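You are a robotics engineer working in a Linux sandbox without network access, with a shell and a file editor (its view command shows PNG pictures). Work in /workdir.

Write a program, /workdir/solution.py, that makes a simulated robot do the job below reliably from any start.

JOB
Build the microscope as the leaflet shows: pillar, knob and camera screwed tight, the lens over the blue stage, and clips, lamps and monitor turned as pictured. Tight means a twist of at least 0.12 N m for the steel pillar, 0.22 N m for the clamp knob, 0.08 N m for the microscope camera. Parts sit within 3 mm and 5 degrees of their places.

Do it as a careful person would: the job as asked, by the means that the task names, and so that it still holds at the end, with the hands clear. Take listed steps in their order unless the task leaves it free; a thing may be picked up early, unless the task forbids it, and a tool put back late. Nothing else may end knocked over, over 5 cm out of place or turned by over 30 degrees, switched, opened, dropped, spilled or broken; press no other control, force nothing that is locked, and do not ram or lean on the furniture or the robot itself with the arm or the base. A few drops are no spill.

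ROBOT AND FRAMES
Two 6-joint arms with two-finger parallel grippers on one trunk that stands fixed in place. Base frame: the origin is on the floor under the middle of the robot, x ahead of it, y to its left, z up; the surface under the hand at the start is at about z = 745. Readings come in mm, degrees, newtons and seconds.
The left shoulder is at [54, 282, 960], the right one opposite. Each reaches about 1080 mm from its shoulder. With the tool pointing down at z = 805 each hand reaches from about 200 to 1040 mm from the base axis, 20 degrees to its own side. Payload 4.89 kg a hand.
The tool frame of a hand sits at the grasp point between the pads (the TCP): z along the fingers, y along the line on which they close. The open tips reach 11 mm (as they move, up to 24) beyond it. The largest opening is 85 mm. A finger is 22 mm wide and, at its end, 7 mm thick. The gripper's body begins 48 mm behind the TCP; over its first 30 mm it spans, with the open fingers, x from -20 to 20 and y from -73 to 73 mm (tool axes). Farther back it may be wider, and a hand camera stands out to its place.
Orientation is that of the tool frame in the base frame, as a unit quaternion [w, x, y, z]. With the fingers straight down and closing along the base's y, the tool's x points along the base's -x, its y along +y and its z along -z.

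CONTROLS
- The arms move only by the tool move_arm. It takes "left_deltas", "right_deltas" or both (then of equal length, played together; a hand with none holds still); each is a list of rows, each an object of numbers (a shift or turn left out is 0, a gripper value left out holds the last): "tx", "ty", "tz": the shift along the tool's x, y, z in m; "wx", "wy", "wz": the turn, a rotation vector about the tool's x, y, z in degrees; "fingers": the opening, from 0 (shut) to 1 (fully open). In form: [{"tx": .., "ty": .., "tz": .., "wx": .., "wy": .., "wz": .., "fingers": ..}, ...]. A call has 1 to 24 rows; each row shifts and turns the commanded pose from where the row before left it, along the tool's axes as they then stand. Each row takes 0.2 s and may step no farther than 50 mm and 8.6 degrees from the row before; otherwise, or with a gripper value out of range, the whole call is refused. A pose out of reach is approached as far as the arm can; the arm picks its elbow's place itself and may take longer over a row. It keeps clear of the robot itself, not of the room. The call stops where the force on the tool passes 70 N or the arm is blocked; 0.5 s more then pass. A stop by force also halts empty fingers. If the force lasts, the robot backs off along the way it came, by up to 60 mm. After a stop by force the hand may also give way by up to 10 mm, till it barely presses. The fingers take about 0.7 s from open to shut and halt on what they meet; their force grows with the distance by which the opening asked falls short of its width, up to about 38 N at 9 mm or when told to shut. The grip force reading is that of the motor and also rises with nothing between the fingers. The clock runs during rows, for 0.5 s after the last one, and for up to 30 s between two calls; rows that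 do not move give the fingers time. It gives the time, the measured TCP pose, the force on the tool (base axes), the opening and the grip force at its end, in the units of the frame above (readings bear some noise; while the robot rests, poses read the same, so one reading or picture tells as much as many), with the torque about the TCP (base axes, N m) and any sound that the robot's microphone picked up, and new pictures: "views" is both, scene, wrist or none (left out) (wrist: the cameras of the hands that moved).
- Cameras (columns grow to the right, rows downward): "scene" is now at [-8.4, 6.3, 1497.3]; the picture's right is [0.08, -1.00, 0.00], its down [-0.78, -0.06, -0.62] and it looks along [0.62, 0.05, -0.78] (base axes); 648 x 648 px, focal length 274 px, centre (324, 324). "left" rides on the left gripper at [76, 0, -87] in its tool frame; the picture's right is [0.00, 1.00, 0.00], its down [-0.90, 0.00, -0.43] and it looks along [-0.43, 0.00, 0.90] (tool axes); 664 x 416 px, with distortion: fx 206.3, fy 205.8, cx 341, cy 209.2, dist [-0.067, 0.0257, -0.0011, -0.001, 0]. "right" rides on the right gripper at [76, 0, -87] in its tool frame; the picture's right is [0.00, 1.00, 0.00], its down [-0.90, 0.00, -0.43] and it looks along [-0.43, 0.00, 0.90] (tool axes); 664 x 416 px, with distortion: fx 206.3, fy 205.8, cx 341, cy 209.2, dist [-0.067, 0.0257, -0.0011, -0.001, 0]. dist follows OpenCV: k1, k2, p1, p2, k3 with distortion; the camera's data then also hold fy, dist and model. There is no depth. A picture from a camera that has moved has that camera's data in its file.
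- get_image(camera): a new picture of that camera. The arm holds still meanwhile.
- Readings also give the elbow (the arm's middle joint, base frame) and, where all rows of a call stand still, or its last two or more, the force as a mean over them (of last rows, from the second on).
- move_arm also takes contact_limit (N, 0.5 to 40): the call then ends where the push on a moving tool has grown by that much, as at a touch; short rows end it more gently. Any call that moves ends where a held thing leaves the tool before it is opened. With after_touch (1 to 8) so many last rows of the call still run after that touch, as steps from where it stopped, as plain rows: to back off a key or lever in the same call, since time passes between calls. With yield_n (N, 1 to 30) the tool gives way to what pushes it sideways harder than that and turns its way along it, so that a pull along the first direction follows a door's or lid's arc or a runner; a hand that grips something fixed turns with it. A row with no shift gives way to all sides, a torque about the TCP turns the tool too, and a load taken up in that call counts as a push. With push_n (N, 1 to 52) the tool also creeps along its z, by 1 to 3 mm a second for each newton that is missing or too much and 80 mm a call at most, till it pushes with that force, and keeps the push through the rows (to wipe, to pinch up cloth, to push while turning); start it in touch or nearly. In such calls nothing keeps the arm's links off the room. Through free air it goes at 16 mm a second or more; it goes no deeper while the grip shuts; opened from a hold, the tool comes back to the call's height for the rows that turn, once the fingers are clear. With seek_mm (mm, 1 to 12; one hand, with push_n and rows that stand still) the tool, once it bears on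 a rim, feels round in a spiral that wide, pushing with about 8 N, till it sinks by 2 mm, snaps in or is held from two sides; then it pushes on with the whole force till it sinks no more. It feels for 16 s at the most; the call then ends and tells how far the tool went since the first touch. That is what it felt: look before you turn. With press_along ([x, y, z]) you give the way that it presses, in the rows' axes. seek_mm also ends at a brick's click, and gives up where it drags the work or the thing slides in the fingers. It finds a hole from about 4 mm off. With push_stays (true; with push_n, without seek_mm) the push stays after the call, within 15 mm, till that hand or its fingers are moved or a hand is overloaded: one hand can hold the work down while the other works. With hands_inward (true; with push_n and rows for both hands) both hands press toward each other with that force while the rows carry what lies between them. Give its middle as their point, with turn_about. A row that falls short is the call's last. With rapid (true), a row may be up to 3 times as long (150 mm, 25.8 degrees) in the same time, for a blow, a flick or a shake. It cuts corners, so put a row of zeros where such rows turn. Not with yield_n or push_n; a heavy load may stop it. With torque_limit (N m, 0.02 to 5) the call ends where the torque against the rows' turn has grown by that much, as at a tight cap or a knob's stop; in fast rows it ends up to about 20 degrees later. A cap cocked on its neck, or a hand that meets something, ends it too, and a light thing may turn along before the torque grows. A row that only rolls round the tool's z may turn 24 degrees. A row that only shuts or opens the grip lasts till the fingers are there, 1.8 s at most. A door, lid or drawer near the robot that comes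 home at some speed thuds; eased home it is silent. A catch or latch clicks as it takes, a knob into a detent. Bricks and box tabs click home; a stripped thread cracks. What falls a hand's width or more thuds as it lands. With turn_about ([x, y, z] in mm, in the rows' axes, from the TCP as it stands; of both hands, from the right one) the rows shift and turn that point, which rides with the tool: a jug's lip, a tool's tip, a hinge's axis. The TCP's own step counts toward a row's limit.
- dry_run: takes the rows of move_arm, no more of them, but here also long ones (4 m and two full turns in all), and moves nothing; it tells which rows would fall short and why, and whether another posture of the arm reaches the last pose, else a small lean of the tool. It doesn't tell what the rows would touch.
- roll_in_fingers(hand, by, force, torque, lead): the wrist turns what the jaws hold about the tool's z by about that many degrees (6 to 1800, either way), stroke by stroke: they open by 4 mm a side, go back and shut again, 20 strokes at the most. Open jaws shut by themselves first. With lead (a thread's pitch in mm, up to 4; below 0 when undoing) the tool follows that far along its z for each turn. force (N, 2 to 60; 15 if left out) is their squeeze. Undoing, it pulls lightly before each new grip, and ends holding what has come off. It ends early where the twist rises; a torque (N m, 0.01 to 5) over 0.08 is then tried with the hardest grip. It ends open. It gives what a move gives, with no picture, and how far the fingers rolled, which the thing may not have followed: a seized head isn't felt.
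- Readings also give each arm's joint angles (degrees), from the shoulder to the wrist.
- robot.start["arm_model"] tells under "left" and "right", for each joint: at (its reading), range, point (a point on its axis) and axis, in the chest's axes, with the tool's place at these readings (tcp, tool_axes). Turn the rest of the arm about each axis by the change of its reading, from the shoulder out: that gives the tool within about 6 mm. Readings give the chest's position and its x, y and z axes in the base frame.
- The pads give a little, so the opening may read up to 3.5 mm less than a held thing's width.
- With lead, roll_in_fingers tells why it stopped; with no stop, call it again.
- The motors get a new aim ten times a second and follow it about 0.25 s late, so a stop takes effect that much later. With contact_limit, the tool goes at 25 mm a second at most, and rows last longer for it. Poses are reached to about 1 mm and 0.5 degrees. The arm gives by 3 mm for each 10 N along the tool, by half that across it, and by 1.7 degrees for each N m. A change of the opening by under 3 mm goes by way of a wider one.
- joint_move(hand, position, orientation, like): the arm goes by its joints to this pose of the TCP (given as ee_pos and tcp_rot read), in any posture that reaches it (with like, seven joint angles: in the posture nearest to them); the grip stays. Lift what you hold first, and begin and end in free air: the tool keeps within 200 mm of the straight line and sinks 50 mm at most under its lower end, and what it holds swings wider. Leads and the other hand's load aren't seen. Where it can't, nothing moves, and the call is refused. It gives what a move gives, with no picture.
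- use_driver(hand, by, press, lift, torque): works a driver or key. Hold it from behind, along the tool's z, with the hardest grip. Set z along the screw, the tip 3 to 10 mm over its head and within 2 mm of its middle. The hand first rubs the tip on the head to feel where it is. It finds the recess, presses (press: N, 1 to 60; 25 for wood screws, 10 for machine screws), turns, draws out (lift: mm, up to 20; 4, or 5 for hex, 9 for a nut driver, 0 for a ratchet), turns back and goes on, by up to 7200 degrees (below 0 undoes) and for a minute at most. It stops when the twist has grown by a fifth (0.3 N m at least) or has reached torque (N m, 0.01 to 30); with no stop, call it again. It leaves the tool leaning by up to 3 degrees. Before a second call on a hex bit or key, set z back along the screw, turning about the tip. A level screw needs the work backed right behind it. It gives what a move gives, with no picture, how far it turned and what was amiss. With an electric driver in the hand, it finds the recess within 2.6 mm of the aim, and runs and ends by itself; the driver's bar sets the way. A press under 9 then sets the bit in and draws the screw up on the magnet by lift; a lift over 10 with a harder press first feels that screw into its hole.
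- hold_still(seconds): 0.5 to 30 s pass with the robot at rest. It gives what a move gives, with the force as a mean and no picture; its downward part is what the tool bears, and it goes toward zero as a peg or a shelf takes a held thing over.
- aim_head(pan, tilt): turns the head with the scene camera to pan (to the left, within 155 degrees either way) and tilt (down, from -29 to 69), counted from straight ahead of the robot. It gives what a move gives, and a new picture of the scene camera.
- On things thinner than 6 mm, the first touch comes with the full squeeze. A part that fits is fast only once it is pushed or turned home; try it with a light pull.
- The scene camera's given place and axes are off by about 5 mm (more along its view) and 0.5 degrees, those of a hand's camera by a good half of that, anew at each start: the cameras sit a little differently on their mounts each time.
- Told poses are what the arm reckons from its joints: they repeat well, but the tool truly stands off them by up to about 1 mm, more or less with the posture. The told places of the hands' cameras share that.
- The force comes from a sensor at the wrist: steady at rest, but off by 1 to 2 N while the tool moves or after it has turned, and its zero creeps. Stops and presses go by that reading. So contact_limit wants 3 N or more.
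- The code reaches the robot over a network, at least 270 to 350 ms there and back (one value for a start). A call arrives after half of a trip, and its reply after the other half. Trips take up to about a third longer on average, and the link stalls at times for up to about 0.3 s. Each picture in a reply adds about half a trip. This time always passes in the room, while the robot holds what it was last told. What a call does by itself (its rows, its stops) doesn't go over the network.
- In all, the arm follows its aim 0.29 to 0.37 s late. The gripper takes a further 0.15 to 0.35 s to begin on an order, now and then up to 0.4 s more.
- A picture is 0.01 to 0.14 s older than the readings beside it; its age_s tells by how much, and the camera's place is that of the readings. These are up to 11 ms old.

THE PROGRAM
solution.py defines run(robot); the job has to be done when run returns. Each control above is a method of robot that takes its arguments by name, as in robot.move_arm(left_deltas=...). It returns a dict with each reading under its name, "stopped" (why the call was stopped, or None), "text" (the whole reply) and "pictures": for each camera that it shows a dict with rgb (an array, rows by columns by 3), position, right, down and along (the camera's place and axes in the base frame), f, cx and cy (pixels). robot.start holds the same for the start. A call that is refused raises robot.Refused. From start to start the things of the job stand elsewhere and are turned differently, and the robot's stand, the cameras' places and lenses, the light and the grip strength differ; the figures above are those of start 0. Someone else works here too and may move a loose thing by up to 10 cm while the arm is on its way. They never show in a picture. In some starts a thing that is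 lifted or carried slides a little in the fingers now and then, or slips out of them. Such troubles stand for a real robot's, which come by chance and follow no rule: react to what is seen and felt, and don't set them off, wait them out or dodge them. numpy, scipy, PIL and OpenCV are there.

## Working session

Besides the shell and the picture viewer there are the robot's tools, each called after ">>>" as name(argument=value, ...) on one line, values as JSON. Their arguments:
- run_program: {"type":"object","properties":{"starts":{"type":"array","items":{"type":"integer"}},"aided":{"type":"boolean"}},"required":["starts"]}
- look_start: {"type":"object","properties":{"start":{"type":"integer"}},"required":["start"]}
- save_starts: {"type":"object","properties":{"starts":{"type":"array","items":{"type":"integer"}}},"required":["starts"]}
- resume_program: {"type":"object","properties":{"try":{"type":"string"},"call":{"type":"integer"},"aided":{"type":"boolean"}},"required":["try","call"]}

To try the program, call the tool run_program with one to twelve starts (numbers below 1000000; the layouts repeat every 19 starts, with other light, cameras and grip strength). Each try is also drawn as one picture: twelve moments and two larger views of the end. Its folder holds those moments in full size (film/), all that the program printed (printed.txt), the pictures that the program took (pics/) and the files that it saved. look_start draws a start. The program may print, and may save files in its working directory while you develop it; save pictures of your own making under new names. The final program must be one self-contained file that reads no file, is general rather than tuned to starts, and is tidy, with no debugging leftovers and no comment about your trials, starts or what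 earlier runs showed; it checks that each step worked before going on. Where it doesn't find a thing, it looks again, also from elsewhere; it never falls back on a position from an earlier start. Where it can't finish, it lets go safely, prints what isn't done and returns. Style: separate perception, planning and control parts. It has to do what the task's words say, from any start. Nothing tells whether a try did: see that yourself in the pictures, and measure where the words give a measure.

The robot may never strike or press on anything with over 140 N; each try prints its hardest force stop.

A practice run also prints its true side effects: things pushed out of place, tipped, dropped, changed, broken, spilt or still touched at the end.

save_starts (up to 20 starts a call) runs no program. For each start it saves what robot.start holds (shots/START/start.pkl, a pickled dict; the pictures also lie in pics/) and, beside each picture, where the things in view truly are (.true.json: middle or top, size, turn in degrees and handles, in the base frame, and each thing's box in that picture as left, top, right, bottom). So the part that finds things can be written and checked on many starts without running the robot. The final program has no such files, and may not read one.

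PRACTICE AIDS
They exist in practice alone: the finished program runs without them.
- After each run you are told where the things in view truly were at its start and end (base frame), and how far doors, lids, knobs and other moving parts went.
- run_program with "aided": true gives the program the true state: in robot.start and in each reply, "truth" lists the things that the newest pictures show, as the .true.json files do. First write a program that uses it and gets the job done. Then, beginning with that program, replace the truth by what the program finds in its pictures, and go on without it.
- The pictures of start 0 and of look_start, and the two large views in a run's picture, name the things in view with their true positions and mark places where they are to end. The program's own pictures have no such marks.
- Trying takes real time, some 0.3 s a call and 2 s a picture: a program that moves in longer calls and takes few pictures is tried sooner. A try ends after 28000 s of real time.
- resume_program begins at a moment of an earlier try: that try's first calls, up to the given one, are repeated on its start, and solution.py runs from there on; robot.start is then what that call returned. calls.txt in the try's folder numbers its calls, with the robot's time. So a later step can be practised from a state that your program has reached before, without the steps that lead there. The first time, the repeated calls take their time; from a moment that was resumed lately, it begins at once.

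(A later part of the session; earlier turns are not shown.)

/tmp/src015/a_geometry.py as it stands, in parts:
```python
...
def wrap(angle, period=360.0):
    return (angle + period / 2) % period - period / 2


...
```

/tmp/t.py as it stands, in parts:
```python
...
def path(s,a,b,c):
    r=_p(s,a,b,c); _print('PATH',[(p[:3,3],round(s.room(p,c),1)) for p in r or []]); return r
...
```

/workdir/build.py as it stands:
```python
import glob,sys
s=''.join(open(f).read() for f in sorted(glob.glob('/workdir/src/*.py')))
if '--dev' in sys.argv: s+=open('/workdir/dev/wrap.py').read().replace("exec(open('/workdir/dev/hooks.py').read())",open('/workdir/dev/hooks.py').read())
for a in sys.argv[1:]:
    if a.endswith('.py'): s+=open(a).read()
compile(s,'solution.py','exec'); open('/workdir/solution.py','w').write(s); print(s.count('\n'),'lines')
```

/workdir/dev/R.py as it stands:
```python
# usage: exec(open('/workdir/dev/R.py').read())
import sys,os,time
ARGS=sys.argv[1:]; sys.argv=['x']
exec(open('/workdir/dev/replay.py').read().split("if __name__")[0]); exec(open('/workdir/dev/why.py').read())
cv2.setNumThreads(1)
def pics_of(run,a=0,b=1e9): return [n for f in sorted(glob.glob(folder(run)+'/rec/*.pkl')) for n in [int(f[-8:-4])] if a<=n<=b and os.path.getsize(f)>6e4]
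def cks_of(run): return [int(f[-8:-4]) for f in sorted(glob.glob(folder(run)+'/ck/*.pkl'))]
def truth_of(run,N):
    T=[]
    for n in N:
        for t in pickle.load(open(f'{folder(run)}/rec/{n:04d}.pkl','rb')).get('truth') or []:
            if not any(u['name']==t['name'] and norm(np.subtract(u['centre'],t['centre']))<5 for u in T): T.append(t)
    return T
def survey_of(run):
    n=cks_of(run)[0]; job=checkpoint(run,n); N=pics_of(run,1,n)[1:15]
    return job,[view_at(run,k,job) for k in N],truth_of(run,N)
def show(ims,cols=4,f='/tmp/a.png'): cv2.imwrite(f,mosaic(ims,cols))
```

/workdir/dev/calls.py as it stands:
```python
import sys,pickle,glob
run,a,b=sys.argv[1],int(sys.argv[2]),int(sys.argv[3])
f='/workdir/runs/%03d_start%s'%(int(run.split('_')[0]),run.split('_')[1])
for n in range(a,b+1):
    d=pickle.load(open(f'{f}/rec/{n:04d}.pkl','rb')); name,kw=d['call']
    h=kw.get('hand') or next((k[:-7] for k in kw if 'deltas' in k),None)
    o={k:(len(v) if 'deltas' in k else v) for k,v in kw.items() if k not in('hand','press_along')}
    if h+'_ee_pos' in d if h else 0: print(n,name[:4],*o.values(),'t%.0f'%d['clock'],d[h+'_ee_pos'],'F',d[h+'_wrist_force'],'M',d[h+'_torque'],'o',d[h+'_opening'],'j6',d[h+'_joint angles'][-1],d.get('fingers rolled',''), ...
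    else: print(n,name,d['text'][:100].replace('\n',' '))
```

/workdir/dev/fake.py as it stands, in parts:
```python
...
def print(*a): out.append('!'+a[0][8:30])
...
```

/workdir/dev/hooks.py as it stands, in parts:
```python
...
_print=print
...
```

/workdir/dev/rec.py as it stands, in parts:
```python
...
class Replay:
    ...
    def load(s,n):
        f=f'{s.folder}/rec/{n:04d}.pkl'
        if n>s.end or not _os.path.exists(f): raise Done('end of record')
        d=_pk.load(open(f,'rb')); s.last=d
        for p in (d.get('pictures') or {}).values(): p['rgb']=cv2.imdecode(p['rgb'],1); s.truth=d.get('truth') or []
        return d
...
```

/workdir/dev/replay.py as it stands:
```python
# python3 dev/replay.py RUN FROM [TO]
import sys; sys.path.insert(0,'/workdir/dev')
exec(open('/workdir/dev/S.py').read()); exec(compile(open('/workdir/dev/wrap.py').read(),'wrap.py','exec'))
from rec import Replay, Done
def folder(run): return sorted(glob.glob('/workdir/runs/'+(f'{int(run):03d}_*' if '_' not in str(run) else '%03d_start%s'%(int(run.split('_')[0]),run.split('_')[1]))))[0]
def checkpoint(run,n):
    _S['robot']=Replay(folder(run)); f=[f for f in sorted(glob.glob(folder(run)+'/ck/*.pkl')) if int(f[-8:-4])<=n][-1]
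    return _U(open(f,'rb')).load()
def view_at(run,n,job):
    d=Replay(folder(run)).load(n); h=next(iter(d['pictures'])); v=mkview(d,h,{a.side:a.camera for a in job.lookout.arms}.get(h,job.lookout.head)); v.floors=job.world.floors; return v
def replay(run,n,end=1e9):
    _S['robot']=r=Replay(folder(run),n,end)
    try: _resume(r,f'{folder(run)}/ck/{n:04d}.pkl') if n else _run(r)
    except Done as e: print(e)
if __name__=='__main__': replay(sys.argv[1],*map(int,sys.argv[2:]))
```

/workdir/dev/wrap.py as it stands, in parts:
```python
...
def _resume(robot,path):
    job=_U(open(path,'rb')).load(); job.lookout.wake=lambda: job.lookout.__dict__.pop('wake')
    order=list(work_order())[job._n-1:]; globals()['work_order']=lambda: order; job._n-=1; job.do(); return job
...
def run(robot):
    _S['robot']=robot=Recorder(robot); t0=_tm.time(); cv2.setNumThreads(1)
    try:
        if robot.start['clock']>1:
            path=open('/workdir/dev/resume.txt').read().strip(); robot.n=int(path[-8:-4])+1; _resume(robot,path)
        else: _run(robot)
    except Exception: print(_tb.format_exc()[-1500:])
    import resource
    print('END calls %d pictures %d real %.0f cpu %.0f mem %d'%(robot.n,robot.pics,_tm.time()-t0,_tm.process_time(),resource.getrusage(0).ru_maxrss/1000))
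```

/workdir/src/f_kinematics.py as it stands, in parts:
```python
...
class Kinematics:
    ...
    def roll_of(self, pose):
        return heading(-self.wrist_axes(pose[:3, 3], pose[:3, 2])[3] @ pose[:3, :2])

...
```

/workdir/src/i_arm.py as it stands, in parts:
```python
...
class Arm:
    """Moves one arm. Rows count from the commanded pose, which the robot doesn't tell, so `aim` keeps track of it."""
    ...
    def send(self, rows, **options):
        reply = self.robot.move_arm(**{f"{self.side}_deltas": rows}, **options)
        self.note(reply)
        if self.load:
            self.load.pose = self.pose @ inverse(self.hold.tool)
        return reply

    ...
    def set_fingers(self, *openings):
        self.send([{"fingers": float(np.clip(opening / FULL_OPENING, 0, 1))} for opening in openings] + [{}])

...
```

```bash
cd /workdir && export OMP_NUM_THREADS=1 && cat > dev/yaws.py <<'E'
exec(open('/workdir/dev/R.py').read())
run=ARGS[0]; last=None
for n in pics_of(run,int(ARGS[1]),int(ARGS[2])):
    T={t['name'].split()[-1]:t for t in truth_of(run,[n])}
    row={k:(T[k]['yaw'],T[k]['tilt']) for k in ('base','pillar','sleeve','arm','washer','knob','lens','camera') if k in T}
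    if last is None or any(last.get(k)!=v for k,v in row.items()): _print(n,' '.join('%s %g/%g'%(k,*v) for k,v in row.items()))
    last={**(last or {}),**row}
E
python3 dev/yaws.py 16_49 300 830; echo; python3 dev/yaws.py 16_47 300 830;echo;  python3 dev/yaws.py 16_51 300 830; python3 - <<'E'
import pickle
d=pickle.load(open('/workdir/runs/016_start49/rec/0682.pkl','rb')); print([t for t in d['truth'] if 'knob' in t['name'] or 'pillar' in t['name']])
E
```

```text
305 base -106/0 pillar -73/0 sleeve -135/180 arm -91/0 washer -95/0 knob 58/0 lens -111/85 camera -161/0
340 base -106/0 pillar -73/0 sleeve -88/179 arm -91/0 washer -95/0 knob 58/0 lens -111/85 camera -161/0
351 base -106/0 pillar -73/0 sleeve -88/180 arm -91/0 washer -95/0 knob 58/0 lens -111/85 camera -161/0
373 base -106/0 pillar -73/0 sleeve -88/180 arm -106/0 washer -95/0 knob 58/0 lens -111/85 camera -161/0
384 base -106/0 pillar -73/0 sleeve -88/180 arm -106/2 washer -95/0 knob 58/0 lens -111/85 camera -161/0
409 base -106/0 pillar -73/0 sleeve -88/180 arm -106/2 washer -114/0 knob 58/0 lens -111/85 camera -161/0
417 base -106/0 pillar -73/0 sleeve -88/180 arm -106/2 washer -115/2 knob 58/0 lens -111/85 camera -161/0
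442 base -106/0 pillar -73/0 sleeve -88/180 arm -106/2 washer -115/2 knob 78/0 lens -111/85 camera -161/0
444 base -106/0 pillar -73/0 sleeve -88/180 arm -106/2 washer -115/2 knob 79/0 lens -111/85 camera -161/0
471 base -106/0 pillar -70/0 sleeve -88/180 arm -105/0 washer -111/0 knob 52/0 lens -111/85 camera -161/0
514 base -106/0 pillar -70/0 sleeve -88/180 arm -105/0 washer -111/0 knob 52/0 lens -86/1 camera -161/0
521 base -106/0 pillar -70/0 sleeve -88/180 arm -105/0 washer -111/0 knob 52/0 lens -86/0 camera -161/0
539 base -106/0 pillar -70/0 sleeve -88/180 arm -105/0 washer -111/0 knob 52/0 lens -37/0 camera -161/0
550 base -106/0 pillar -70/0 sleeve -88/180 arm -106/0 washer -111/0 knob 52/0 lens -38/0 camera -161/0
572 base -106/0 pillar -70/0 sleeve -88/180 arm -106/0 washer -111/0 knob 52/0 lens -38/0 camera -137/0
574 base -106/0 pillar -70/0 sleeve -88/180 arm -106/0 washer -111/0 knob 52/0 lens -38/0 camera -136/0
610 base -106/0 pillar -71/0 sleeve -88/180 arm -107/0 washer -112/0 knob 51/0 lens -82/0 camera 180/0
637 base -106/0 pillar -71/0 sleeve -88/180 arm -108/0 washer -112/0 knob 51/0 lens -125/0 camera 137/0
674 base -106/0 pillar -71/0 sleeve -89/180 arm -108/0 washer -112/0 knob 51/0 lens -125/0 camera 136/0
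705 base -106/0 pillar -71/0 sleeve -88/180 arm -106/0 washer -112/0 knob 51/0 lens -123/0 camera 139/0
728 base -106/0 pillar -70/0 sleeve -87/180 arm -105/0 washer -112/0 knob 52/0 lens -122/0 camera 140/0
754 base -106/0 pillar -70/0 sleeve -88/180 arm -106/0 washer -112/0 knob 52/0 lens -123/0 camera 139/0
777 base -106/0 pillar -71/0 sleeve -87/180 arm -104/0 washer -112/0 knob 52/0 lens -121/0 camera 140/0

303 base -93/0 pillar -89/0 sleeve 18/0 arm -155/0 washer -94/0 knob -12/0 lens -52/0 camera 120/0
311 base -93/0 pillar -74/1 sleeve 18/0 arm -155/0 washer -94/0 knob -12/0 lens -52/0 camera 120/0
319 base -93/0 pillar -74/0 sleeve 18/0 arm -155/0 washer -94/0 knob -12/0 lens -52/0 camera 120/0
338 base -93/0 pillar -71/0 sleeve 18/0 arm -155/0 washer -94/0 knob -12/0 lens -52/0 camera 120/0
360 base -93/0 pillar -71/0 sleeve 42/1 arm -155/0 washer -94/0 knob -12/0 lens -52/0 camera 120/0
372 base -93/0 pillar -71/0 sleeve 42/0 arm -155/0 washer -94/0 knob -12/0 lens -52/0 camera 120/0
394 base -93/0 pillar -71/0 sleeve 42/0 arm -94/0 washer -94/0 knob -12/0 lens -52/0 camera 120/0
405 base -93/0 pillar -71/0 sleeve 42/0 arm -93/2 washer -94/0 knob -12/0 lens -52/0 camera 120/0
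428 base -93/0 pillar -71/0 sleeve 42/0 arm -93/2 washer -110/0 knob -12/0 lens -52/0 camera 120/0
436 base -93/0 pillar -71/0 sleeve 42/0 arm -94/2 washer -110/2 knob -12/0 lens -52/0 camera 120/0
459 base -93/0 pillar -71/0 sleeve 42/0 arm -94/2 washer -110/2 knob -5/0 lens -52/0 camera 120/0
467 base -93/0 pillar -71/0 sleeve 41/0 arm -94/2 washer -110/2 knob -6/0 lens -52/0 camera 120/0
488 base -93/0 pillar -72/0 sleeve 40/0 arm -96/0 washer -112/0 knob -31/0 lens -52/0 camera 120/0
511 base -93/0 pillar -72/0 sleeve 40/0 arm -93/0 washer -112/0 knob -31/0 lens -52/0 camera 120/0
533 base -93/0 pillar -71/0 sleeve 40/0 arm -93/0 washer -112/0 knob -38/0 lens -52/0 camera 120/0
565 base -93/0 pillar -71/0 sleeve 40/0 arm -93/0 washer -112/0 knob -38/0 lens -1/0 camera 120/0
567 base -93/0 pillar -71/0 sleeve 40/0 arm -93/0 washer -112/0 knob -38/0 lens -2/0 camera 120/0
576 base -93/0 pillar -71/0 sleeve 41/0 arm -93/0 washer -112/0 knob -38/0 lens -1/0 camera 120/0
597 base -93/0 pillar -71/0 sleeve 41/0 arm -93/0 washer -112/0 knob -38/0 lens -1/0 camera 147/1
599 base -93/0 pillar -71/0 sleeve 41/0 arm -93/0 washer -112/0 knob -38/0 lens -1/0 camera 146/1
605 base -93/0 pillar -71/0 sleeve 41/0 arm -93/0 washer -112/0 knob -38/0 lens 0/0 camera 146/0
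631 base -93/0 pillar -71/0 sleeve 41/0 arm -93/0 washer -112/0 knob -38/0 lens -50/0 camera 102/0
665 base -93/0 pillar -71/0 sleeve 41/0 arm -93/0 washer -112/0 knob -38/0 lens -49/0 camera 102/0

301 base 112/0 pillar -62/0 sleeve -45/0 arm -16/0 washer -97/0 knob 15/0 lens 55/0 camera 89/90
320 base 112/0 pillar -62/0 sleeve -38/1 arm -16/0 washer -97/0 knob 15/0 lens 55/0 camera 89/90
322 base 112/0 pillar -62/0 sleeve -38/0 arm -16/0 washer -97/0 knob 15/0 lens 55/0 camera 89/90
355 base 112/0 pillar -62/0 sleeve -38/0 arm 112/2 washer -97/0 knob 15/0 lens 55/0 camera 89/90
357 base 112/0 pillar -62/0 sleeve -38/0 arm 112/1 washer -97/0 knob 15/0 lens 55/0 camera 89/90
366 base 112/0 pillar -62/0 sleeve -38/0 arm 112/2 washer -97/0 knob 15/0 lens 55/0 camera 89/90
389 base 112/0 pillar -62/0 sleeve -38/0 arm 112/2 washer -135/0 knob 15/0 lens 55/0 camera 89/90
391 base 112/0 pillar -62/0 sleeve -38/0 arm 112/2 washer -134/0 knob 15/0 lens 55/0 camera 89/90
397 base 112/0 pillar -62/0 sleeve -38/0 arm 112/2 washer -134/2 knob 15/0 lens 55/0 camera 89/90
422 base 112/0 pillar -62/0 sleeve -38/0 arm 112/2 washer -134/2 knob 47/0 lens 55/0 camera 89/90
450 base 112/0 pillar -60/0 sleeve -37/0 arm 112/0 washer -132/0 knob 22/0 lens 55/0 camera 89/90
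492 base 112/0 pillar -60/0 sleeve -37/0 arm 112/0 washer -132/0 knob 22/0 lens 77/0 camera 89/90
494 base 112/0 pillar -60/0 sleeve -37/0 arm 112/0 washer -132/0 knob 22/0 lens 77/1 camera 89/90
502 base 112/0 pillar -60/0 sleeve -38/0 arm 112/0 washer -132/0 knob 22/0 lens 76/0 camera 89/90
544 base 112/0 pillar -60/0 sleeve -38/0 arm 112/0 washer -132/0 knob 22/0 lens 76/0 camera 60/0
569 base 112/0 pillar -60/0 sleeve -38/0 arm 112/0 washer -132/0 knob 22/0 lens 76/0 camera 97/0
577 base 112/0 pillar -60/0 sleeve -38/0 arm 111/0 washer -133/0 knob 22/0 lens 75/0 camera 97/0
602 base 112/0 pillar -60/0 sleeve -38/0 arm 110/0 washer -133/0 knob 22/0 lens 30/0 camera 52/0
637 base 112/0 pillar -60/0 sleeve -38/0 arm 110/0 washer -133/0 knob 22/0 lens 30/0 camera 53/0
662 base 112/0 pillar -60/0 sleeve -38/0 arm 112/0 washer -133/0 knob 22/0 lens 32/0 camera 54/0
687 base 112/0 pillar -59/0 sleeve -37/0 arm 113/0 washer -132/0 knob 19/0 lens 32/0 camera 55/0
[{'name': 'steel pillar', 'centre': [612.0, -45.0, 845.0], 'size': [20.0, 20.0, 146.0], 'yaw': -71.0, 'tilt': 0, 'foot_top_z': [772.0, 918.0]}, {'name': 'clamp knob', 'centre': [612.0, -45.0, 914.0], 'size': [36.0, 34.0, 19.0], 'yaw': 51.0, 'tilt': 0, 'foot_top_z': [905.0, 924.0]}]
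```

```bash
cd /workdir && python3 dev/calls.py 16_49 462 470 | cut -c1-230; python3 dev/calls.py 16_47 478 487 | cut -c1-230; python3 - <<'E'
import pickle
for r,ns in (('49',(466,467,468)),('47',(483,484,485))):
  for n in ns:
    d=pickle.load(open(f'/workdir/runs/016_start{r}/rec/{n:04d}.pkl','rb'))
    if d['call'][0]=='roll_in_fingers': print(n,d['call'][1],[l for l in d['text'].split('\n') if not l.startswith(('left_','right_','chest','head','clock'))])
E
grep -E 'roll|pillar' runs/016_start49/trace.txt | sed -n 1,14p | cut -c1-110
```

```text
462 move 8 4 t1469 [612.2, -44.6, 937.3] F [-0.3, 0.0, 0.4] M [-0.01, -0.06, 0.0] o 47.7 j6 -59.3  
463 move 1 t1470 [612.2, -44.6, 937.3] F [-0.4, -0.1, 0.3] M [0.01, -0.06, -0.01] o 47.7 j6 -59.3  
464 roll 720 30 0.3 1.25 t1516 [612.7, -44.6, 936.0] F [-6.5, 3.0, 0.7] M [-0.17, -1.0, -0.18] o 51.5 j6 120.1 720.0 
465 roll 720 30 0.3 1.25 t1570 [612.2, -44.9, 934.7] F [-6.7, 2.6, -0.1] M [-0.11, -1.04, -0.19] o 51.5 j6 120.0 720.0 
466 roll 720 30 0.3 1.25 t1624 [612.3, -45.1, 932.9] F [-6.4, 2.6, 0.3] M [-0.11, -0.99, -0.17] o 51.5 j6 120.0 720.0 
467 roll 720 30 0.3 1.25 t1648 [612.0, -45.0, 933.0] F [-0.5, 0.1, -0.1] M [0.02, -0.07, -0.02] o 51.5 j6 -35.4 8.0 the twist at the wrist rose to the torque asked for
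468 roll 45 30 0.3 1.25 t1662 [612.0, -44.9, 933.3] F [-2.0, 0.1, 0.6] M [0.04, -0.29, -0.04] o 51.5 j6 -30.1 0.0 the twist at the wrist rose to the torque asked for
469 move 11 t1665 [611.6, -44.4, 973.4] F [-1.5, 0.5, 0.1] M [-0.03, -0.23, -0.05] o 51.5 j6 -30.0  
470 move 14 t1669 [612.5, -44.4, 993.8] F [-1.7, 0.4, -0.2] M [0.01, -0.27, -0.06] o 51.5 j6 -7.6  
478 move 8 5.0 t1536 [632.7, 1.2, 949.5] F [0.6, -0.4, -0.2] M [0.06, 0.07, 0.0] o 46.8 j6 -54.0  
479 move 8 4 t1538 [633.1, 1.2, 938.1] F [-1.3, 0.1, -1.1] M [-0.02, -0.17, 0.01] o 46.8 j6 -54.0  
480 move 1 t1539 [633.0, 1.2, 938.1] F [-1.0, -0.1, -1.3] M [0.0, -0.13, 0.0] o 46.8 j6 -54.0  
481 roll 720 30 0.3 1.25 t1586 [632.6, 1.5, 936.3] F [6.4, -2.6, 6.0] M [0.5, 1.03, 0.28] o 53.6 j6 125.1 720.0 
482 roll 720 30 0.3 1.25 t1641 [632.4, 1.9, 935.2] F [7.0, -2.6, 6.7] M [0.46, 1.16, 0.31] o 53.6 j6 124.8 720.0 
483 roll 720 30 0.3 1.25 t1697 [632.3, 1.3, 932.8] F [6.5, -2.2, 6.0] M [0.42, 1.08, 0.29] o 53.6 j6 124.8 720.0 
484 roll 720 30 0.3 1.25 t1722 [632.1, 1.3, 933.2] F [0.7, 0.2, 0.5] M [-0.01, 0.11, 0.03] o 52.7 j6 -32.5 7.0 the twist at the wrist rose to the torque asked for
485 roll 45 30 0.3 1.25 t1736 [632.2, 1.4, 933.5] F [0.4, -0.6, -0.3] M [0.08, 0.06, 0.04] o 53.6 j6 -26.3 0.0 the twist at the wrist rose to the torque asked for
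486 move 11 t1739 [631.8, 1.3, 973.9] F [0.7, 0.1, -0.4] M [0.01, 0.13, 0.04] o 53.6 j6 -26.3  
487 move 14 t1743 [632.4, 0.8, 994.1] F [1.5, 0.0, 1.1] M [0.02, 0.26, 0.08] o 53.6 j6 -4.7  
466 {'hand': 'right', 'by': 720, 'force': 30, 'torque': 0.3, 'lead': 1.25} ['fingers rolled: 720.0', 'strokes: 5']
467 {'hand': 'right', 'by': 720, 'force': 30, 'torque': 0.3, 'lead': 1.25} ['fingers rolled: 8.0', 'strokes: 2', 'stopped: the twist at the wrist rose to the torque asked for']
468 {'hand': 'right', 'by': 45, 'force': 30, 'torque': 0.3, 'lead': 1.25} ['fingers rolled: 0.0', 'strokes: 2', 'stopped: the twist at the wrist rose to the torque asked for']
483 {'hand': 'right', 'by': 720, 'force': 30, 'torque': 0.3, 'lead': 1.25} ['fingers rolled: 720.0', 'strokes: 5']
484 {'hand': 'right', 'by': 720, 'force': 30, 'torque': 0.3, 'lead': 1.25} ['fingers rolled: 7.0', 'strokes: 2', 'stopped: the twist at the wrist rose to the torque asked for']
485 {'hand': 'right', 'by': 45, 'force': 30, 'torque': 0.3, 'lead': 1.25} ['fingers rolled: 0.0', 'strokes: 2', 'stopped: the twist at the wrist rose to the torque asked for']
 221 ==  steel pillar cpu58
 226 examine  steel pillar sc0.52 tilt0 err[-0.   0.7 -0. ] truetilt0
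 231 confirm  steel pillar sc0.57 tilt0 err[ 0.1  0.4 -0.1] truetilt0 [ 0.1 -0.3 -0.1 -0. -0. 0. ]
 250 seated  steel pillar sc0.48 tilt0 err[-0.   0.7  0.3] truetilt0 off seat [ 0. 0. 6.4 -0. 0. -2.4]
 255   track steel pillar 0.56 [ 0.3 0. 0. -0. 0. 0. ]
 260 roll False 720.0 [ 0.2 -0.9 -2.3]
 261 roll True 674.0 [-0.6  0.6 -1.4]
 262 roll True 0.0 [0.  0.2 0.1]
 265   MOVED steel pillar [ 0.  0. -6.] yaw 0.0 tilt 0 0
 268 seated  steel pillar sc0.52 tilt0 err[-0.   0.7 -0.6] truetilt0 off seat [ 0.2 0.1 -0.2 -0. 0. 0. ]
 340   track steel pillar 0.38 [-0.8 -0.1 0.3 0. 0. 0.1]
 342   track steel pillar 0.31 [ 0.2 -0.2 0.2 0. 0. -0.1]
 373   track steel pillar 0.37 [-0.2 0.2 -0.2 0. -0. -0. ]
 375   track steel pillar 0.32 [ 0. -0.3 -0. -0. -0. 0. ]
```

```bash
cd /workdir && python3 - <<'E'
s=open('dev/wrap.py').read()
s=s.replace("path=open('/workdir/dev/resume.txt').read().strip(); robot.n=int(path[-8:-4])+1; _resume(robot,path)",
"""path=open('/workdir/dev/resume.txt').read().strip()
            if path.endswith('.py'): exec(open(path).read(),dict(globals(),robot=robot))
            else: robot.n=int(path[-8:-4])+1; _resume(robot,path)""")
open('dev/wrap.py','w').write(s)
E
cat > dev/exp.py <<'E'
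side=min(('left','right'),key=lambda s:abs(robot.start[s+'_ee_pos'][1]))
arm=Arm(robot,side); arm.send([{}]*2); idle=arm.torque[2]; r0=arm.kinematics.roll_of(arm.pose)
def rep():
    r=arm.send([{}]*2,views='wrist'); T={t['name'].split()[-1]:t['yaw'] for t in r['truth']}
    _print('%.1f M%.2f'%(arm.kinematics.roll_of(arm.pose)-r0,arm.torque[2]-idle),*['%s%g'%(k[0],T[k]) for k in ('pillar','arm','washer','knob') if k in T and (k=='pillar' or arm.opening>28)],end=' | ')
rep(); w=arm.opening
arm.set_fingers(w-6,w-10,w-14,w-18,0); arm.send([{}]*3); rep()
for d in [1,1,-1,-1]+[-1]*7+[-3,-5,5,3]+[1]*9:
    arm.send([{'wz':d/2}]*2); rep()
E
echo /workdir/dev/exp.py > dev/resume.txt; python3 build.py --dev; python3 dev/calls.py 16_49 260 263 | cut -c1-150
```

```text
2595 lines
260 roll 720 30 0.2 1.5 t842 [612.7, -45.0, 903.3] F [-6.6, 2.8, -0.4] M [-0.14, -1.03, -0.18] o 31.2 j6 115.9 720.0 
261 roll 720 30 0.2 1.5 t903 [612.1, -44.4, 901.9] F [-4.4, 2.5, -0.5] M [-0.17, -0.7, -0.13] o 31.2 j6 57.9 674.0 the twist at the wrist rose to the 
262 roll 45 30 0.2 1.5 t916 [612.1, -44.2, 902.0] F [-5.1, 2.5, -0.7] M [-0.15, -0.79, -0.13] o 31.2 j6 61.7 0.0 the twist at the wrist rose to the to
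263 move 12 t919 [612.3, -44.7, 957.2] F [-4.8, 2.1, -0.1] M [-0.1, -0.75, -0.14] o 31.2 j6 61.7  
```

>>> resume_program(try="016_start49", call=262, aided=true)

```text
start 49: the program ran to its end; ended at 995 s after 53 calls; force stops 0; side effects: ms pillar is still touched; picture: runs/017_start49/film.png
truly, at the start (base frame, mm): microscope base middle [540.0, -24.0, 764.0], turned -106.0 degrees; stage plate middle [440.0, 345.0, 766.0], turned -95.0 degrees; stage clip middle [585.0, 118.0, 754.0], turned -19.0 degrees; spot lamp middle [334.0, 366.0, 753.0], turned -2.0 degrees; stage clip middle [392.0, 133.0, 754.0], turned 122.0 degrees; spot lamp middle [534.0, 332.0, 763.0], turned -123.0 degrees; spacer sleeve middle [761.0, -301.0, 759.0], turned -91.0 degrees; focus arm middle [515.0, -333.0, 775.0], turned -91.0 degrees; brass washer middle [430.0, 241.0, 764.0], turned -95.0 degrees; zoom lens middle [764.0, -412.0, 766.0], turned -111.0 degrees; small monitor middle [637.0, 281.0, 814.0], turned -95.0 degrees; steel pillar middle [660.0, -206.0, 828.0], turned -91.0 degrees; clamp knob middle [354.0, -276.0, 754.0], turned 58.0 degrees; microscope camera middle [630.0, -280.0, 778.0], turned -161.0 degrees; parts board middle [560.0, -289.0, 756.0], turned -91.0 degrees; microscope leaflet middle [817.0, -25.0, 878.0], turned -88.0 degrees
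truly, at the end (base frame, mm): microscope base middle [539.0, -23.0, 764.0], turned -106.0 degrees; stage plate middle [516.0, -16.0, 767.0], turned -126.0 degrees; stage clip middle [526.0, 19.0, 773.0], turned -107.0 degrees; spot lamp middle [543.0, -80.0, 803.0], turned 109.0 degrees; stage clip middle [506.0, -53.0, 773.0], turned 74.0 degrees; spot lamp middle [572.0, 23.0, 803.0], turned -144.0 degrees; spacer sleeve middle [761.0, -301.0, 759.0], turned -91.0 degrees; focus arm middle [515.0, -333.0, 775.0], turned -91.0 degrees; brass washer middle [430.0, 241.0, 764.0], turned -95.0 degrees; zoom lens middle [764.0, -412.0, 766.0], turned -111.0 degrees; small monitor middle [637.0, 281.0, 814.0], turned -95.0 degrees; steel pillar middle [612.0, -45.0, 845.0], turned -73.0 degrees; clamp knob middle [354.0, -276.0, 754.0], turned 58.0 degrees; microscope camera middle [630.0, -280.0, 778.0], turned -161.0 degrees; microscope leaflet middle [817.0, -25.0, 878.0], turned -88.0 degrees; parts board middle [560.0, -289.0, 756.0], turned -91.0 degrees
0.0 M0.00 p-73 a-91 w-95 k58 | 0.0 M0.01 p-73 | -0.6 M0.21 p-73 | -1.5 M0.23 p-73 | -1.2 M-0.15 p-73 | -0.2 M-0.18 p-73 | 0.7 M-0.17 p-72 | 1.5 M-0.21 p-72 | 2.9 M-0.17 p-71 | 3.5 M-0.18 p-71 | 4.7 M-0.19 p-70 | 5.5 M-0.20 p-69 | 6.8 M-0.18 p-68 | 9.6 M-0.18 p-65 | 14.9 M-0.12 p-60 | 10.5 M0.18 p-63 | 7.6 M0.19 p-66 | 6.4 M0.22 p-66 | 5.6 M0.20 p-67 | 4.5 M0.21 p-68 | 3.5 M0.22 p-69 | 2.4 M0.20 p-70 | 1.6 M0.20 p-71 | 0.4 M0.19 p-72 | -0.4 M0.22 p-73 | -1.7 M0.23 p-73 | END calls 54 pictures 26 real 82 cpu 1 mem 92
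```

>>> resume_program(try="016_start49", call=468, aided=true)

```text
start 49: the program ran to its end; ended at 1563 s after 53 calls; force stops 0; side effects: none; picture: runs/018_start49/film.png
truly, at the start (base frame, mm): microscope base middle [540.0, -24.0, 764.0], turned -106.0 degrees; stage plate middle [440.0, 345.0, 766.0], turned -95.0 degrees; stage clip middle [585.0, 118.0, 754.0], turned -19.0 degrees; spot lamp middle [334.0, 366.0, 753.0], turned -2.0 degrees; stage clip middle [392.0, 133.0, 754.0], turned 122.0 degrees; spot lamp middle [534.0, 332.0, 763.0], turned -123.0 degrees; spacer sleeve middle [761.0, -301.0, 759.0], turned -91.0 degrees; focus arm middle [515.0, -333.0, 775.0], turned -91.0 degrees; brass washer middle [430.0, 241.0, 764.0], turned -95.0 degrees; zoom lens middle [764.0, -412.0, 766.0], turned -111.0 degrees; small monitor middle [637.0, 281.0, 814.0], turned -95.0 degrees; steel pillar middle [660.0, -206.0, 828.0], turned -91.0 degrees; clamp knob middle [354.0, -276.0, 754.0], turned 58.0 degrees; microscope camera middle [630.0, -280.0, 778.0], turned -161.0 degrees; parts board middle [560.0, -289.0, 756.0], turned -91.0 degrees; microscope leaflet middle [817.0, -25.0, 878.0], turned -88.0 degrees
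truly, at the end (base frame, mm): microscope base middle [539.0, -23.0, 764.0], turned -106.0 degrees; stage plate middle [516.0, -16.0, 767.0], turned -126.0 degrees; stage clip middle [526.0, 19.0, 773.0], turned -107.0 degrees; spot lamp middle [542.0, -80.0, 803.0], turned 109.0 degrees; stage clip middle [506.0, -53.0, 773.0], turned 74.0 degrees; spot lamp middle [572.0, 23.0, 803.0], turned -144.0 degrees; spacer sleeve middle [612.0, -44.0, 833.0], turned -92.0 degrees; focus arm middle [515.0, -333.0, 775.0], turned -91.0 degrees; brass washer middle [613.0, -45.0, 903.0], turned -115.0 degrees; zoom lens middle [764.0, -412.0, 766.0], turned -111.0 degrees; small monitor middle [637.0, 281.0, 814.0], turned -95.0 degrees; steel pillar middle [612.0, -45.0, 845.0], turned -73.0 degrees; clamp knob middle [354.0, -271.0, 754.0], turned 57.0 degrees; microscope camera middle [630.0, -280.0, 778.0], turned -161.0 degrees; microscope leaflet middle [817.0, -25.0, 878.0], turned -88.0 degrees; peg board middle [527.0, 282.0, 759.0], turned -95.0 degrees
0.0 M0.00 p-73 | 0.0 M0.00 p-73 | -1.1 M0.00 p-73 | -2.2 M-0.01 p-73 | -1.1 M-0.01 p-73 | -0.1 M-0.01 p-73 | 0.8 M0.00 p-73 | 2.0 M0.01 p-73 | 3.0 M0.00 p-73 | 4.0 M0.01 p-73 | 4.9 M0.00 p-73 | 6.0 M0.00 p-73 | 7.0 M-0.01 p-73 | 9.9 M0.00 p-73 | 14.9 M0.02 p-73 | 10.1 M0.01 p-73 | 7.1 M-0.01 p-73 | 6.0 M0.00 p-73 | 4.9 M0.00 p-73 | 4.2 M0.00 p-73 | 3.0 M0.00 p-73 | 2.0 M0.00 p-73 | 0.8 M-0.01 p-73 | 0.0 M-0.01 p-73 | -1.1 M-0.01 p-73 | -2.0 M0.01 p-73 | END calls 54 pictures 26 real 50 cpu 1 mem 93
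```

```bash
cd /workdir && for d in runs/015_* runs/016_*; do echo $d $(awk '/==  microscope camera/{f=1} f&&/twist|roll/{print $2,($2=="twist"?sprintf("%.2f",$3):$3" "$4)} /==  small/{exit}' $d/trace.txt); done; python3 dev/calls.py 16_49 594 606 | cut -c1-150;  python3 dev/calls.py 16_49 624 634 | cut -c1-150
```

```text
runs/015_start38
runs/015_start39
runs/015_start40
runs/015_start41
runs/015_start42
runs/015_start43
runs/015_start44
runs/015_start45 roll False 720.0 roll False 533.0 twist 0.41 twist 0.37 twist 0.37
runs/016_start47 roll False 720.0 roll False 720.0 twist 0.28 twist 0.30 twist 0.32
runs/016_start48 roll False 720.0 roll False 720.0 twist 0.03 twist 0.02 twist 0.01 roll False 720.0 roll False 720.0 twist -0.01 twist -0.05 twist -0.11
runs/016_start49 roll False 720.0 roll False 720.0 twist -0.05 twist 0.00 twist -0.01 roll False 720.0 roll False 720.0 twist 0.07 twist 0.05 twist 0.03
runs/016_start51 roll False 720.0 roll False 720.0 twist 0.07 twist 0.10 twist 0.08
runs/016_start53 roll False 720.0 roll False 720.0 twist 0.16 twist 0.16 twist 0.16 roll False 720.0 roll False 720.0 twist 0.17 twist 0.21 twist 0.20
runs/016_start54
runs/016_start55 roll False 720.0 roll False 720.0 twist 0.18 twist 0.18 twist 0.18 roll False 720.0 roll False 720.0 twist 0.25 twist 0.26 twist 0.27
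runs/016_start56
594 move 8 4 t2025 [516.1, -17.4, 958.2] F [-0.3, 0.5, 0.6] M [-0.06, -0.03, 0.0] o 56.8 j6 75.3  
595 move 1 t2026 [516.1, -17.4, 958.2] F [-0.2, 0.3, 0.5] M [-0.03, -0.02, 0.01] o 56.8 j6 75.3  
596 roll 720 30 0.14 0.8 t2073 [516.6, -16.9, 958.1] F [-6.4, 8.6, -1.4] M [-1.19, -0.84, -0.21] o 65.3 j6 -104.9 720.0 
597 roll 720 30 0.14 0.8 t2128 [516.1, -16.0, 960.6] F [-6.0, 9.1, -1.9] M [-1.25, -0.79, -0.21] o 66.4 j6 -104.5 720.0 
598 move 2 t2129 [516.1, -16.0, 960.6] F [-6.1, 9.0, -2.0] M [-1.24, -0.79, -0.21] o 70.4 j6 -104.5  
599 move 18 t2134 [515.9, -16.0, 960.4] F [-3.4, 5.1, -0.8] M [-0.71, -0.45, -0.12] o 70.4 j6 -14.8  
600 move 5 t2136 [515.6, -16.0, 960.1] F [-4.1, 5.1, -1.0] M [-0.68, -0.52, -0.13] o 44.0 j6 -14.7  
601 move 1 t2138 [515.6, -16.0, 960.1] F [-3.8, 5.2, -1.1] M [-0.7, -0.48, -0.13] o 44.0 j6 -14.7  
602 move 10 14 True t2141 [515.4, -15.8, 959.1] F [-7.4, 8.3, 14.3] M [-0.78, -0.73, -0.05] o 44.0 j6 -29.2  
603 move 10 14 True t2144 [515.7, -15.6, 959.0] F [-7.5, 8.6, 14.2] M [-0.83, -0.78, 0.0] o 44.0 j6 -43.9  
604 move 10 14 True t2146 [515.7, -15.8, 959.0] F [-8.4, 10.9, 14.3] M [-0.87, -0.73, -0.01] o 44.0 j6 -58.9  
605 move 2 t2148 [516.1, -15.9, 952.0] F [-4.5, 7.5, -0.5] M [-1.02, -0.59, -0.18] o 70.4 j6 -59.6  
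606 move 11 t2152 [516.2, -15.8, 992.0] F [-4.9, 7.1, -0.9] M [-0.97, -0.62, -0.19] o 70.4 j6 -59.6  
624 move 1 t2201 [516.5, -14.3, 951.6] F [-0.5, 0.1, -0.1] M [-0.02, -0.05, 0.01] o 56.0 j6 -61.5  
625 roll 720 30 0.14 0.8 t2248 [517.3, -14.2, 953.5] F [-6.9, 3.3, 0.0] M [-0.22, -1.07, -0.16] o 66.4 j6 118.1 720.0 
626 roll 720 30 0.14 0.8 t2304 [517.1, -15.2, 956.2] F [-6.5, 3.1, -0.5] M [-0.19, -1.02, -0.16] o 65.3 j6 117.6 720.0 
627 move 2 t2306 [517.1, -15.2, 956.3] F [-6.6, 2.9, -0.1] M [-0.15, -1.01, -0.16] o 70.4 j6 117.6  
628 move 18 t2310 [516.9, -15.2, 956.2] F [-3.5, 2.2, -0.3] M [-0.17, -0.54, -0.09] o 70.4 j6 27.7  
629 move 5 t2313 [516.9, -14.7, 956.3] F [-3.9, 2.4, 2.4] M [-0.22, -0.56, -0.09] o 44.0 j6 27.8  
630 move 1 t2314 [516.9, -14.8, 956.3] F [-3.6, 2.3, 2.7] M [-0.21, -0.52, -0.08] o 44.0 j6 27.7  
631 move 10 14 True t2317 [516.9, -13.7, 955.4] F [-6.6, 3.7, 13.2] M [-0.24, -0.59, 0.07] o 44.0 j6 42.6  
632 move 10 14 True t2320 [516.8, -13.7, 955.2] F [-7.5, 4.6, 15.5] M [-0.28, -0.68, 0.05] o 44.0 j6 57.4  
633 move 10 14 True t2323 [516.8, -13.6, 955.2] F [-7.6, 4.3, 13.9] M [-0.27, -0.69, 0.03] o 44.0 j6 72.8  
634 move 2 t2325 [516.7, -14.7, 949.2] F [-5.7, 2.4, 0.1] M [-0.15, -0.88, -0.12] o 70.4 j6 72.8  
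```

```bash
cd /workdir && cat dev/t_seat.py; cat runs/01[56]_*/trace.txt | grep ' seated ' | sed -E 's/.*seated  [a-z]+ ([a-z]+) sc([0-9.]+).*/\1 \2/' | python3 -c "
import sys,collections,numpy as np
D=collections.defaultdict(list)
for l in sys.stdin:
    k,s=l.split(); D[k].append(float(s))
for k,v in D.items(): print(k,len(v),np.percentile(v,[0,10,50,100]).round(2))"; cat dev/ed.py
```

```text
exec(open('/workdir/dev/R.py').read())
_say=lambda *a:0
import copy
res={}
for run in ARGS:
    L=[l for l in open(folder(run)+'/trace.txt') if ' seated ' in l]
    for l in L:
        n=int(l.split()[0]); c=max(k for k in cks_of(run) if k<n)
        if n>660 or n-c>10: continue
        job=checkpoint(run,c); w=job.world; slot=list(work_order())[job._n-1]; th=w.built_in(slot)
        N=pics_of(run,c+1,n); V=[view_at(run,k,job) for k in N]
        if th is None or not V: continue
        w.track_seated(th,V); T=[t for t in truth_of(run,N) if t['name'].endswith(th.kind.name) and norm(th.middle-t['centre'])<6]
        res.setdefault((th.kind.name,bool(T)),[]).append(int(100*th.score))
        i=LEAFLET_STEPS.index(slot)
        if i<12 and T and not w.built_in(LEAFLET_STEPS[i+1]):
            s=LEAFLET_STEPS[i+1]; g=thing_of(s.kind,w.seat(s)); g.slot=s; w.things.append(g); w.track_seated(g,V)
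            res.setdefault((g.kind.name,False),[]).append(int(100*g.score))
for k in sorted(res): r=sorted(res[k]); _print(k,r[:6] if k[1] else r[-6:],len(r))
plate 16 [0.29 0.48 0.68 0.78]
clip 83 [0.19 0.43 0.55 0.66]
lamp 63 [0.49 0.6  0.67 0.74]
pillar 26 [0.39 0.46 0.56 0.69]
sleeve 13 [0.59 0.61 0.65 0.74]
arm 64 [0.41 0.44 0.52 0.64]
washer 12 [0.61 0.63 0.66 0.74]
knob 86 [0.18 0.24 0.56 0.67]
lens 7 [0.37 0.38 0.39 0.55]
camera 18 [0.47 0.49 0.54 0.79]
monitor 7 [0.41 0.44 0.59 0.7 ]
import glob
def P(p): return glob.glob('/workdir/src/'+p+'_*.py')[0] if len(p)==1 else p
def sub(p,a,b,n=1):
    p=P(p); s=open(p).read(); assert a in s,(p,a); open(p,'w').write(s.replace(a,b) if n==0 else s.replace(a,b,n))
def span(p,a,b,new):
    p=P(p); s=open(p).read(); i=s.index(a); j=s.index(b,i) if b else len(s); open(p,'w').write(s[:i]+new+s[j:])
```

```bash
cd /workdir && grep ' seated ' runs/016_*/trace.txt | grep -E 'sc0\.([012]|3[0-6])' | cut -c10-150; sed -n 1,177p src/d_*.py
```

```text
start49/trace.txt: 790 seated  stage clip sc0.31 tilt0 err[ 0.4  0.  -0.4] truetilt0 dyaw1.0 off seat [ 0.4 0.1 -1.2 0. 0.4 0.6]
start53/trace.txt: 274 seated  stage plate sc0.29 tilt0 err[ 3.8 -5.9 -4.6] truetilt4 off seat [ 0.2 -0.4 -2.4 0. 0. 81.6]
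start55/trace.txt:  60 seated  stage plate sc0.36 tilt0 err[ 4.6 -0.9 -4.1] truetilt4 off seat [ 0.2 0. -1.9 0. 0. 178.8]


# ======================================================================================
# Perception: finding things by their colours
# ======================================================================================

def ramp(value, zero, one):
    return np.clip((value - zero) / (one - zero), 0, 1)


def level_grid(low, high, cell, z):
    x, y = np.meshgrid(np.arange(low[0], high[0], cell), np.arange(low[1], high[1], cell), indexing="ij")
    return np.stack([x, y, np.full(x.shape, z)], -1)


def learn_table_colour(views):
    """Takes the bluer part of what a camera shows of the work area as the table."""
    points = level_grid((350, -520), (850, 520), 12, TABLE_HEIGHT).reshape(-1, 3)
    rgb = np.vstack([sample(cv2.blur(v.rgb, (3, 3)), v.project(points)[None])[0][v.sees(points)] for v in views]) + 3.0
    blueness = rgb[:, 2] / rgb[:, 0]
    views[0].camera.table_colour = np.median(rgb[blueness > 0.87 * np.percentile(blueness, 85)], axis=0)


def hull_of(view, points):
    points = points[(points - view.eye) @ view.pose[:3, 2] > 5]
    return [cv2.convexHull(view.project(points).round().astype(np.int32))] if len(points) > 2 else []


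def blank_out(mask, view, bodies):
    for body in bodies:
        for skin in body.shape.skins:
            cv2.fillPoly(mask, hull_of(view, carry(body.pose, skin)), 0)
    return mask


def floor_labels(view):
    """Numbers each pixel by the floor whose top it looks at; 0 for their sides, the hand and the room beyond."""
    labels = np.full(view.rgb.shape[:2], not view.floors, np.uint8)
    for number, floor in enumerate(view.floors, 1):
        slab = floor.shape.solids[0]
        for level, label in ((-1, 0), (1, number)):
            rim = [view.project(carry(floor.pose, slab.rim(level))).round().astype(np.int32)]
            cv2.polylines(cv2.fillPoly(labels, rim, label), rim, True, 0, 3)
    return blank_out(labels, view, view.foreground)


def background(rgb, labels):
    """The median colour round each pixel on its own floor; a chequer of black and white keeps other pixels neutral."""
    small, result = rgb[::2, ::2], rgb.copy()
    chequer = (np.indices(small.shape[:2]).sum(0) % 2 * 255).astype(np.uint8)[..., None]
    for label in range(1, labels.max() + 1):
        median = cv2.medianBlur(np.where(labels[::2, ::2, None] == label, small, chequer), 25)
        cv2.copyTo(cv2.resize(median, rgb.shape[1::-1]), np.uint8(labels == label), result)
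    return result


@lru_cache(maxsize=20)
def colours_of(view):
    """For each named colour, a picture of how well each pixel matches it, from 0 to 255.

    Steel mirrors its surroundings, so it is known only by standing out from the floor.
    """
    smooth, labels = cv2.GaussianBlur(view.rgb, (0, 0), 0.8), floor_labels(view)

    def tones(rgb):
        rgb = (rgb + np.float32(3)) / view.camera.table_colour.astype(np.float32)
        red, green, blue = cv2.split(cv2.log(rgb))
        light = cv2.log(sum(cv2.split(rgb)) / 3)
        return light, blue - red - 0.15 * light, green - (red + blue) / 2

    light, cool, tint = tones(smooth)
    light_around, cool_around, _ = tones(background(smooth, labels))
    plain = ramp(np.abs(tint), 0.2, 0.1)
    black = ramp(light, -0.75, -1.1)
    grey = np.maximum(ramp(cool, -0.8, -0.62) * ramp(cool, -0.12, -0.28), black) * plain
    striking = np.where(labels, ramp(np.hypot(light - light_around, 2 * (cool - cool_around)), 0.12, 0.35), 0.5)
    wood = ramp(np.abs(cool + 0.9), 0.3, 0.17) * plain * (1 - black)
    bare_board = wood * np.isin(labels, [n for n, floor in enumerate(view.floors, 1) if floor.kind in HOLDERS])
    maps = dict(table=ramp(np.abs(cool), 0.3, 0.15), wood=wood,
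                grey=grey, white=grey * ramp(light, -0.3, 0.15), dark=grey * ramp(light, 0.45, -0.1),
                steel=striking * plain * ramp(light, -1.3, -0.7) * ramp(cool, -0.05, -0.2) * (1 - 0.7 * bare_board),
                red=ramp(tint, -0.1, -0.25), brass=ramp(tint, 0.12, 0.25), blue=ramp(cool, 0.2, 0.38))
    return {name: (255 * match).astype(np.uint8) for name, match in maps.items()}


def unexplained(view, known):
    """A mask of the pixels that should show a bare floor."""
    return cv2.erode(blank_out(np.uint8(255) * (floor_labels(view) > 0), view, known), np.ones((3, 3), np.uint8))


class Evidence:
    """Level maps over a part of the table of how far the views agree that a point shows a colour."""

    def __init__(self, views, low, high, cell, known=()):
        self.views, self.cell, self.low = views, cell, np.array(low[:2], float)
        self.coarse = level_grid(self.low + 3.5 * cell, np.add(high[:2], 8 * cell), 8 * cell, TABLE_HEIGHT)
        self.size = 8 * np.array(self.coarse.shape[:2])
        self.masks = [unexplained(view, known) for view in views]
        self.layers, self.pictures = {}, {}

    def layer(self, colour, height):
        height = 2 * self.cell * round(height / (2 * self.cell))
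        if colour not in self.pictures:
            self.pictures[colour] = [cv2.merge([colours_of(view)[colour] & mask, mask])
                                     for view, mask in zip(self.views, self.masks)]
        if (colour, height) not in self.layers:
            points, total = self.coarse + height * Z, np.zeros((*self.size, 2), np.float32)
            for view, picture in zip(self.views, self.pictures[colour]):
                near = np.minimum(300 / np.linalg.norm(points - view.eye, axis=-1), 1.3) ** 3
                weight = np.maximum(near, 0.2 / len(self.views) ** 2) * ((points - view.eye) @ view.pose[:3, 2] > 30)
                pixels, weight = (cv2.resize(m.astype(np.float32), self.size[::-1].tolist())
                                  for m in (view.project(points), np.dstack([weight, weight])))
                total += cv2.remap(picture, pixels, None, cv2.INTER_LINEAR) * weight
            self.layers[colour, height] = (255 * (total[..., 0] + 1.5) / (total[..., 1] + 6)).astype(np.uint8)
        return self.layers[colour, height]


def laid(kind, rest):
    """The pose of a part that lies this way on the plane z = 0, with its middle over the origin."""
    return shift(*-carry(rest, kind.shape.middle)[:2], -carry(rest, kind.shape.skin)[:, 2].min()) @ rest


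def thinned(rows, count):
    return rows[np.linspace(0, len(rows), min(count, len(rows)), endpoint=False).astype(int)]


def template(kind, pose, margin):
    """Probes (colour, point, weight): points of the part that show a colour, and points beside it that don't."""
    above = carry(inverse(pose), [1, 2, 1e5])
    up, inside, beside = unit(above), [], []
    for solid in (solid for solid in kind.shape.solids if solid.colour):
        shape = Shape([solid], margin)
        points, tangents = shape.outline(above)
        out = margin * unit(np.cross(tangents, up))
        points, out = np.vstack([points, points]), np.vstack([out, -out])
        free = ~shape.hides(points + out - 300 * up, above, margin / 2) & (kind.shape.distance(points + out) > margin / 2)
        chosen = thinned(np.flatnonzero(free), int(2.2 * np.sqrt(free.sum())) + 1)
        within = (points - 0.7 * out)[chosen]
        within += margin * unit(shape.middle - within) * (shape.distance(within) > -1)[:, None]
        inside += [(solid.colour, p) for p in within]
        beside += [(solid.colour, p) for p in (points + 1.3 * out)[chosen]]
        if isinstance(solid, Rod):
            inside += [(solid.colour, solid.a + t * (solid.b - solid.a)) for t in fractions(solid.length, 14, 0)]
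    return [(colour, carry(pose, point), sign / len(probes))
            for sign, probes in ((1, inside), (-0.8, beside)) for colour, point in probes]


def candidates(kind, evidence, lifts, count):
    """Rough poses at which the colours fit the kind best, with their scores."""
    cell, found = evidence.cell, []
    for rest in kind.rests:
        pose = laid(kind, rest)
        probes = template(kind, pose, 1.6 * cell)
        border = int(max(norm(point[:2]) for _, point, _ in probes) / cell) + 2
        period = kind.period if abs(rest[2, 2]) > 0.99 else 180 if kind.reversible else 360
        yaws = np.linspace(0, period, max(1, int(np.radians(period) * min(border, 24) / 2.5)), endpoint=False)
        best, choice = np.full(evidence.size, -1, np.float32), np.zeros(evidence.size, np.int16)
        options = list(itertools.product(lifts, yaws))
        padded = lru_cache(None)(lambda colour, z: np.pad(evidence.layer(colour, z), border, constant_values=64))
        for index, (lift, yaw) in enumerate(options):
            sums = np.zeros((2, *evidence.size), np.uint16)
            cells = np.round(carry(turn(yaw * Z), [point for _, point, _ in probes]) / cell).astype(int) + border
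            for (colour, point, weight), (i, j, _) in zip(probes, cells):
                layer = padded(colour, 2 * cell * round((point[2] + lift) / (2 * cell)))
                sums[int(weight < 0)] += layer[i:i + evidence.size[0], j:j + evidence.size[1]]
            score = sums[0] * np.float32(probes[0][2] / 255) + sums[1] * np.float32(probes[-1][2] / 255)
            choice[score > best] = index
            best = np.maximum(best, score)
        peaks = np.argwhere((best == cv2.dilate(best, np.ones((5, 5), np.uint8))) & (best > 0.12))
        for peak in peaks[np.argsort(-best[tuple(peaks.T)])[:count]]:
            lift, yaw = options[choice[tuple(peak)]]
            place = shift(*(evidence.low + peak * cell), TABLE_HEIGHT + lift)
            found.append((float(best[tuple(peak)]), place @ turn(yaw * Z) @ pose))
    found.sort(key=lambda candidate: -candidate[0])
    middles = np.array([carry(pose, kind.shape.middle) for _, pose in found])
    return [found[i] for i in range(len(found))
            if (np.linalg.norm(middles[:i] - middles[i], axis=1) < kind.shape.reach).sum() < 4][:count]
```

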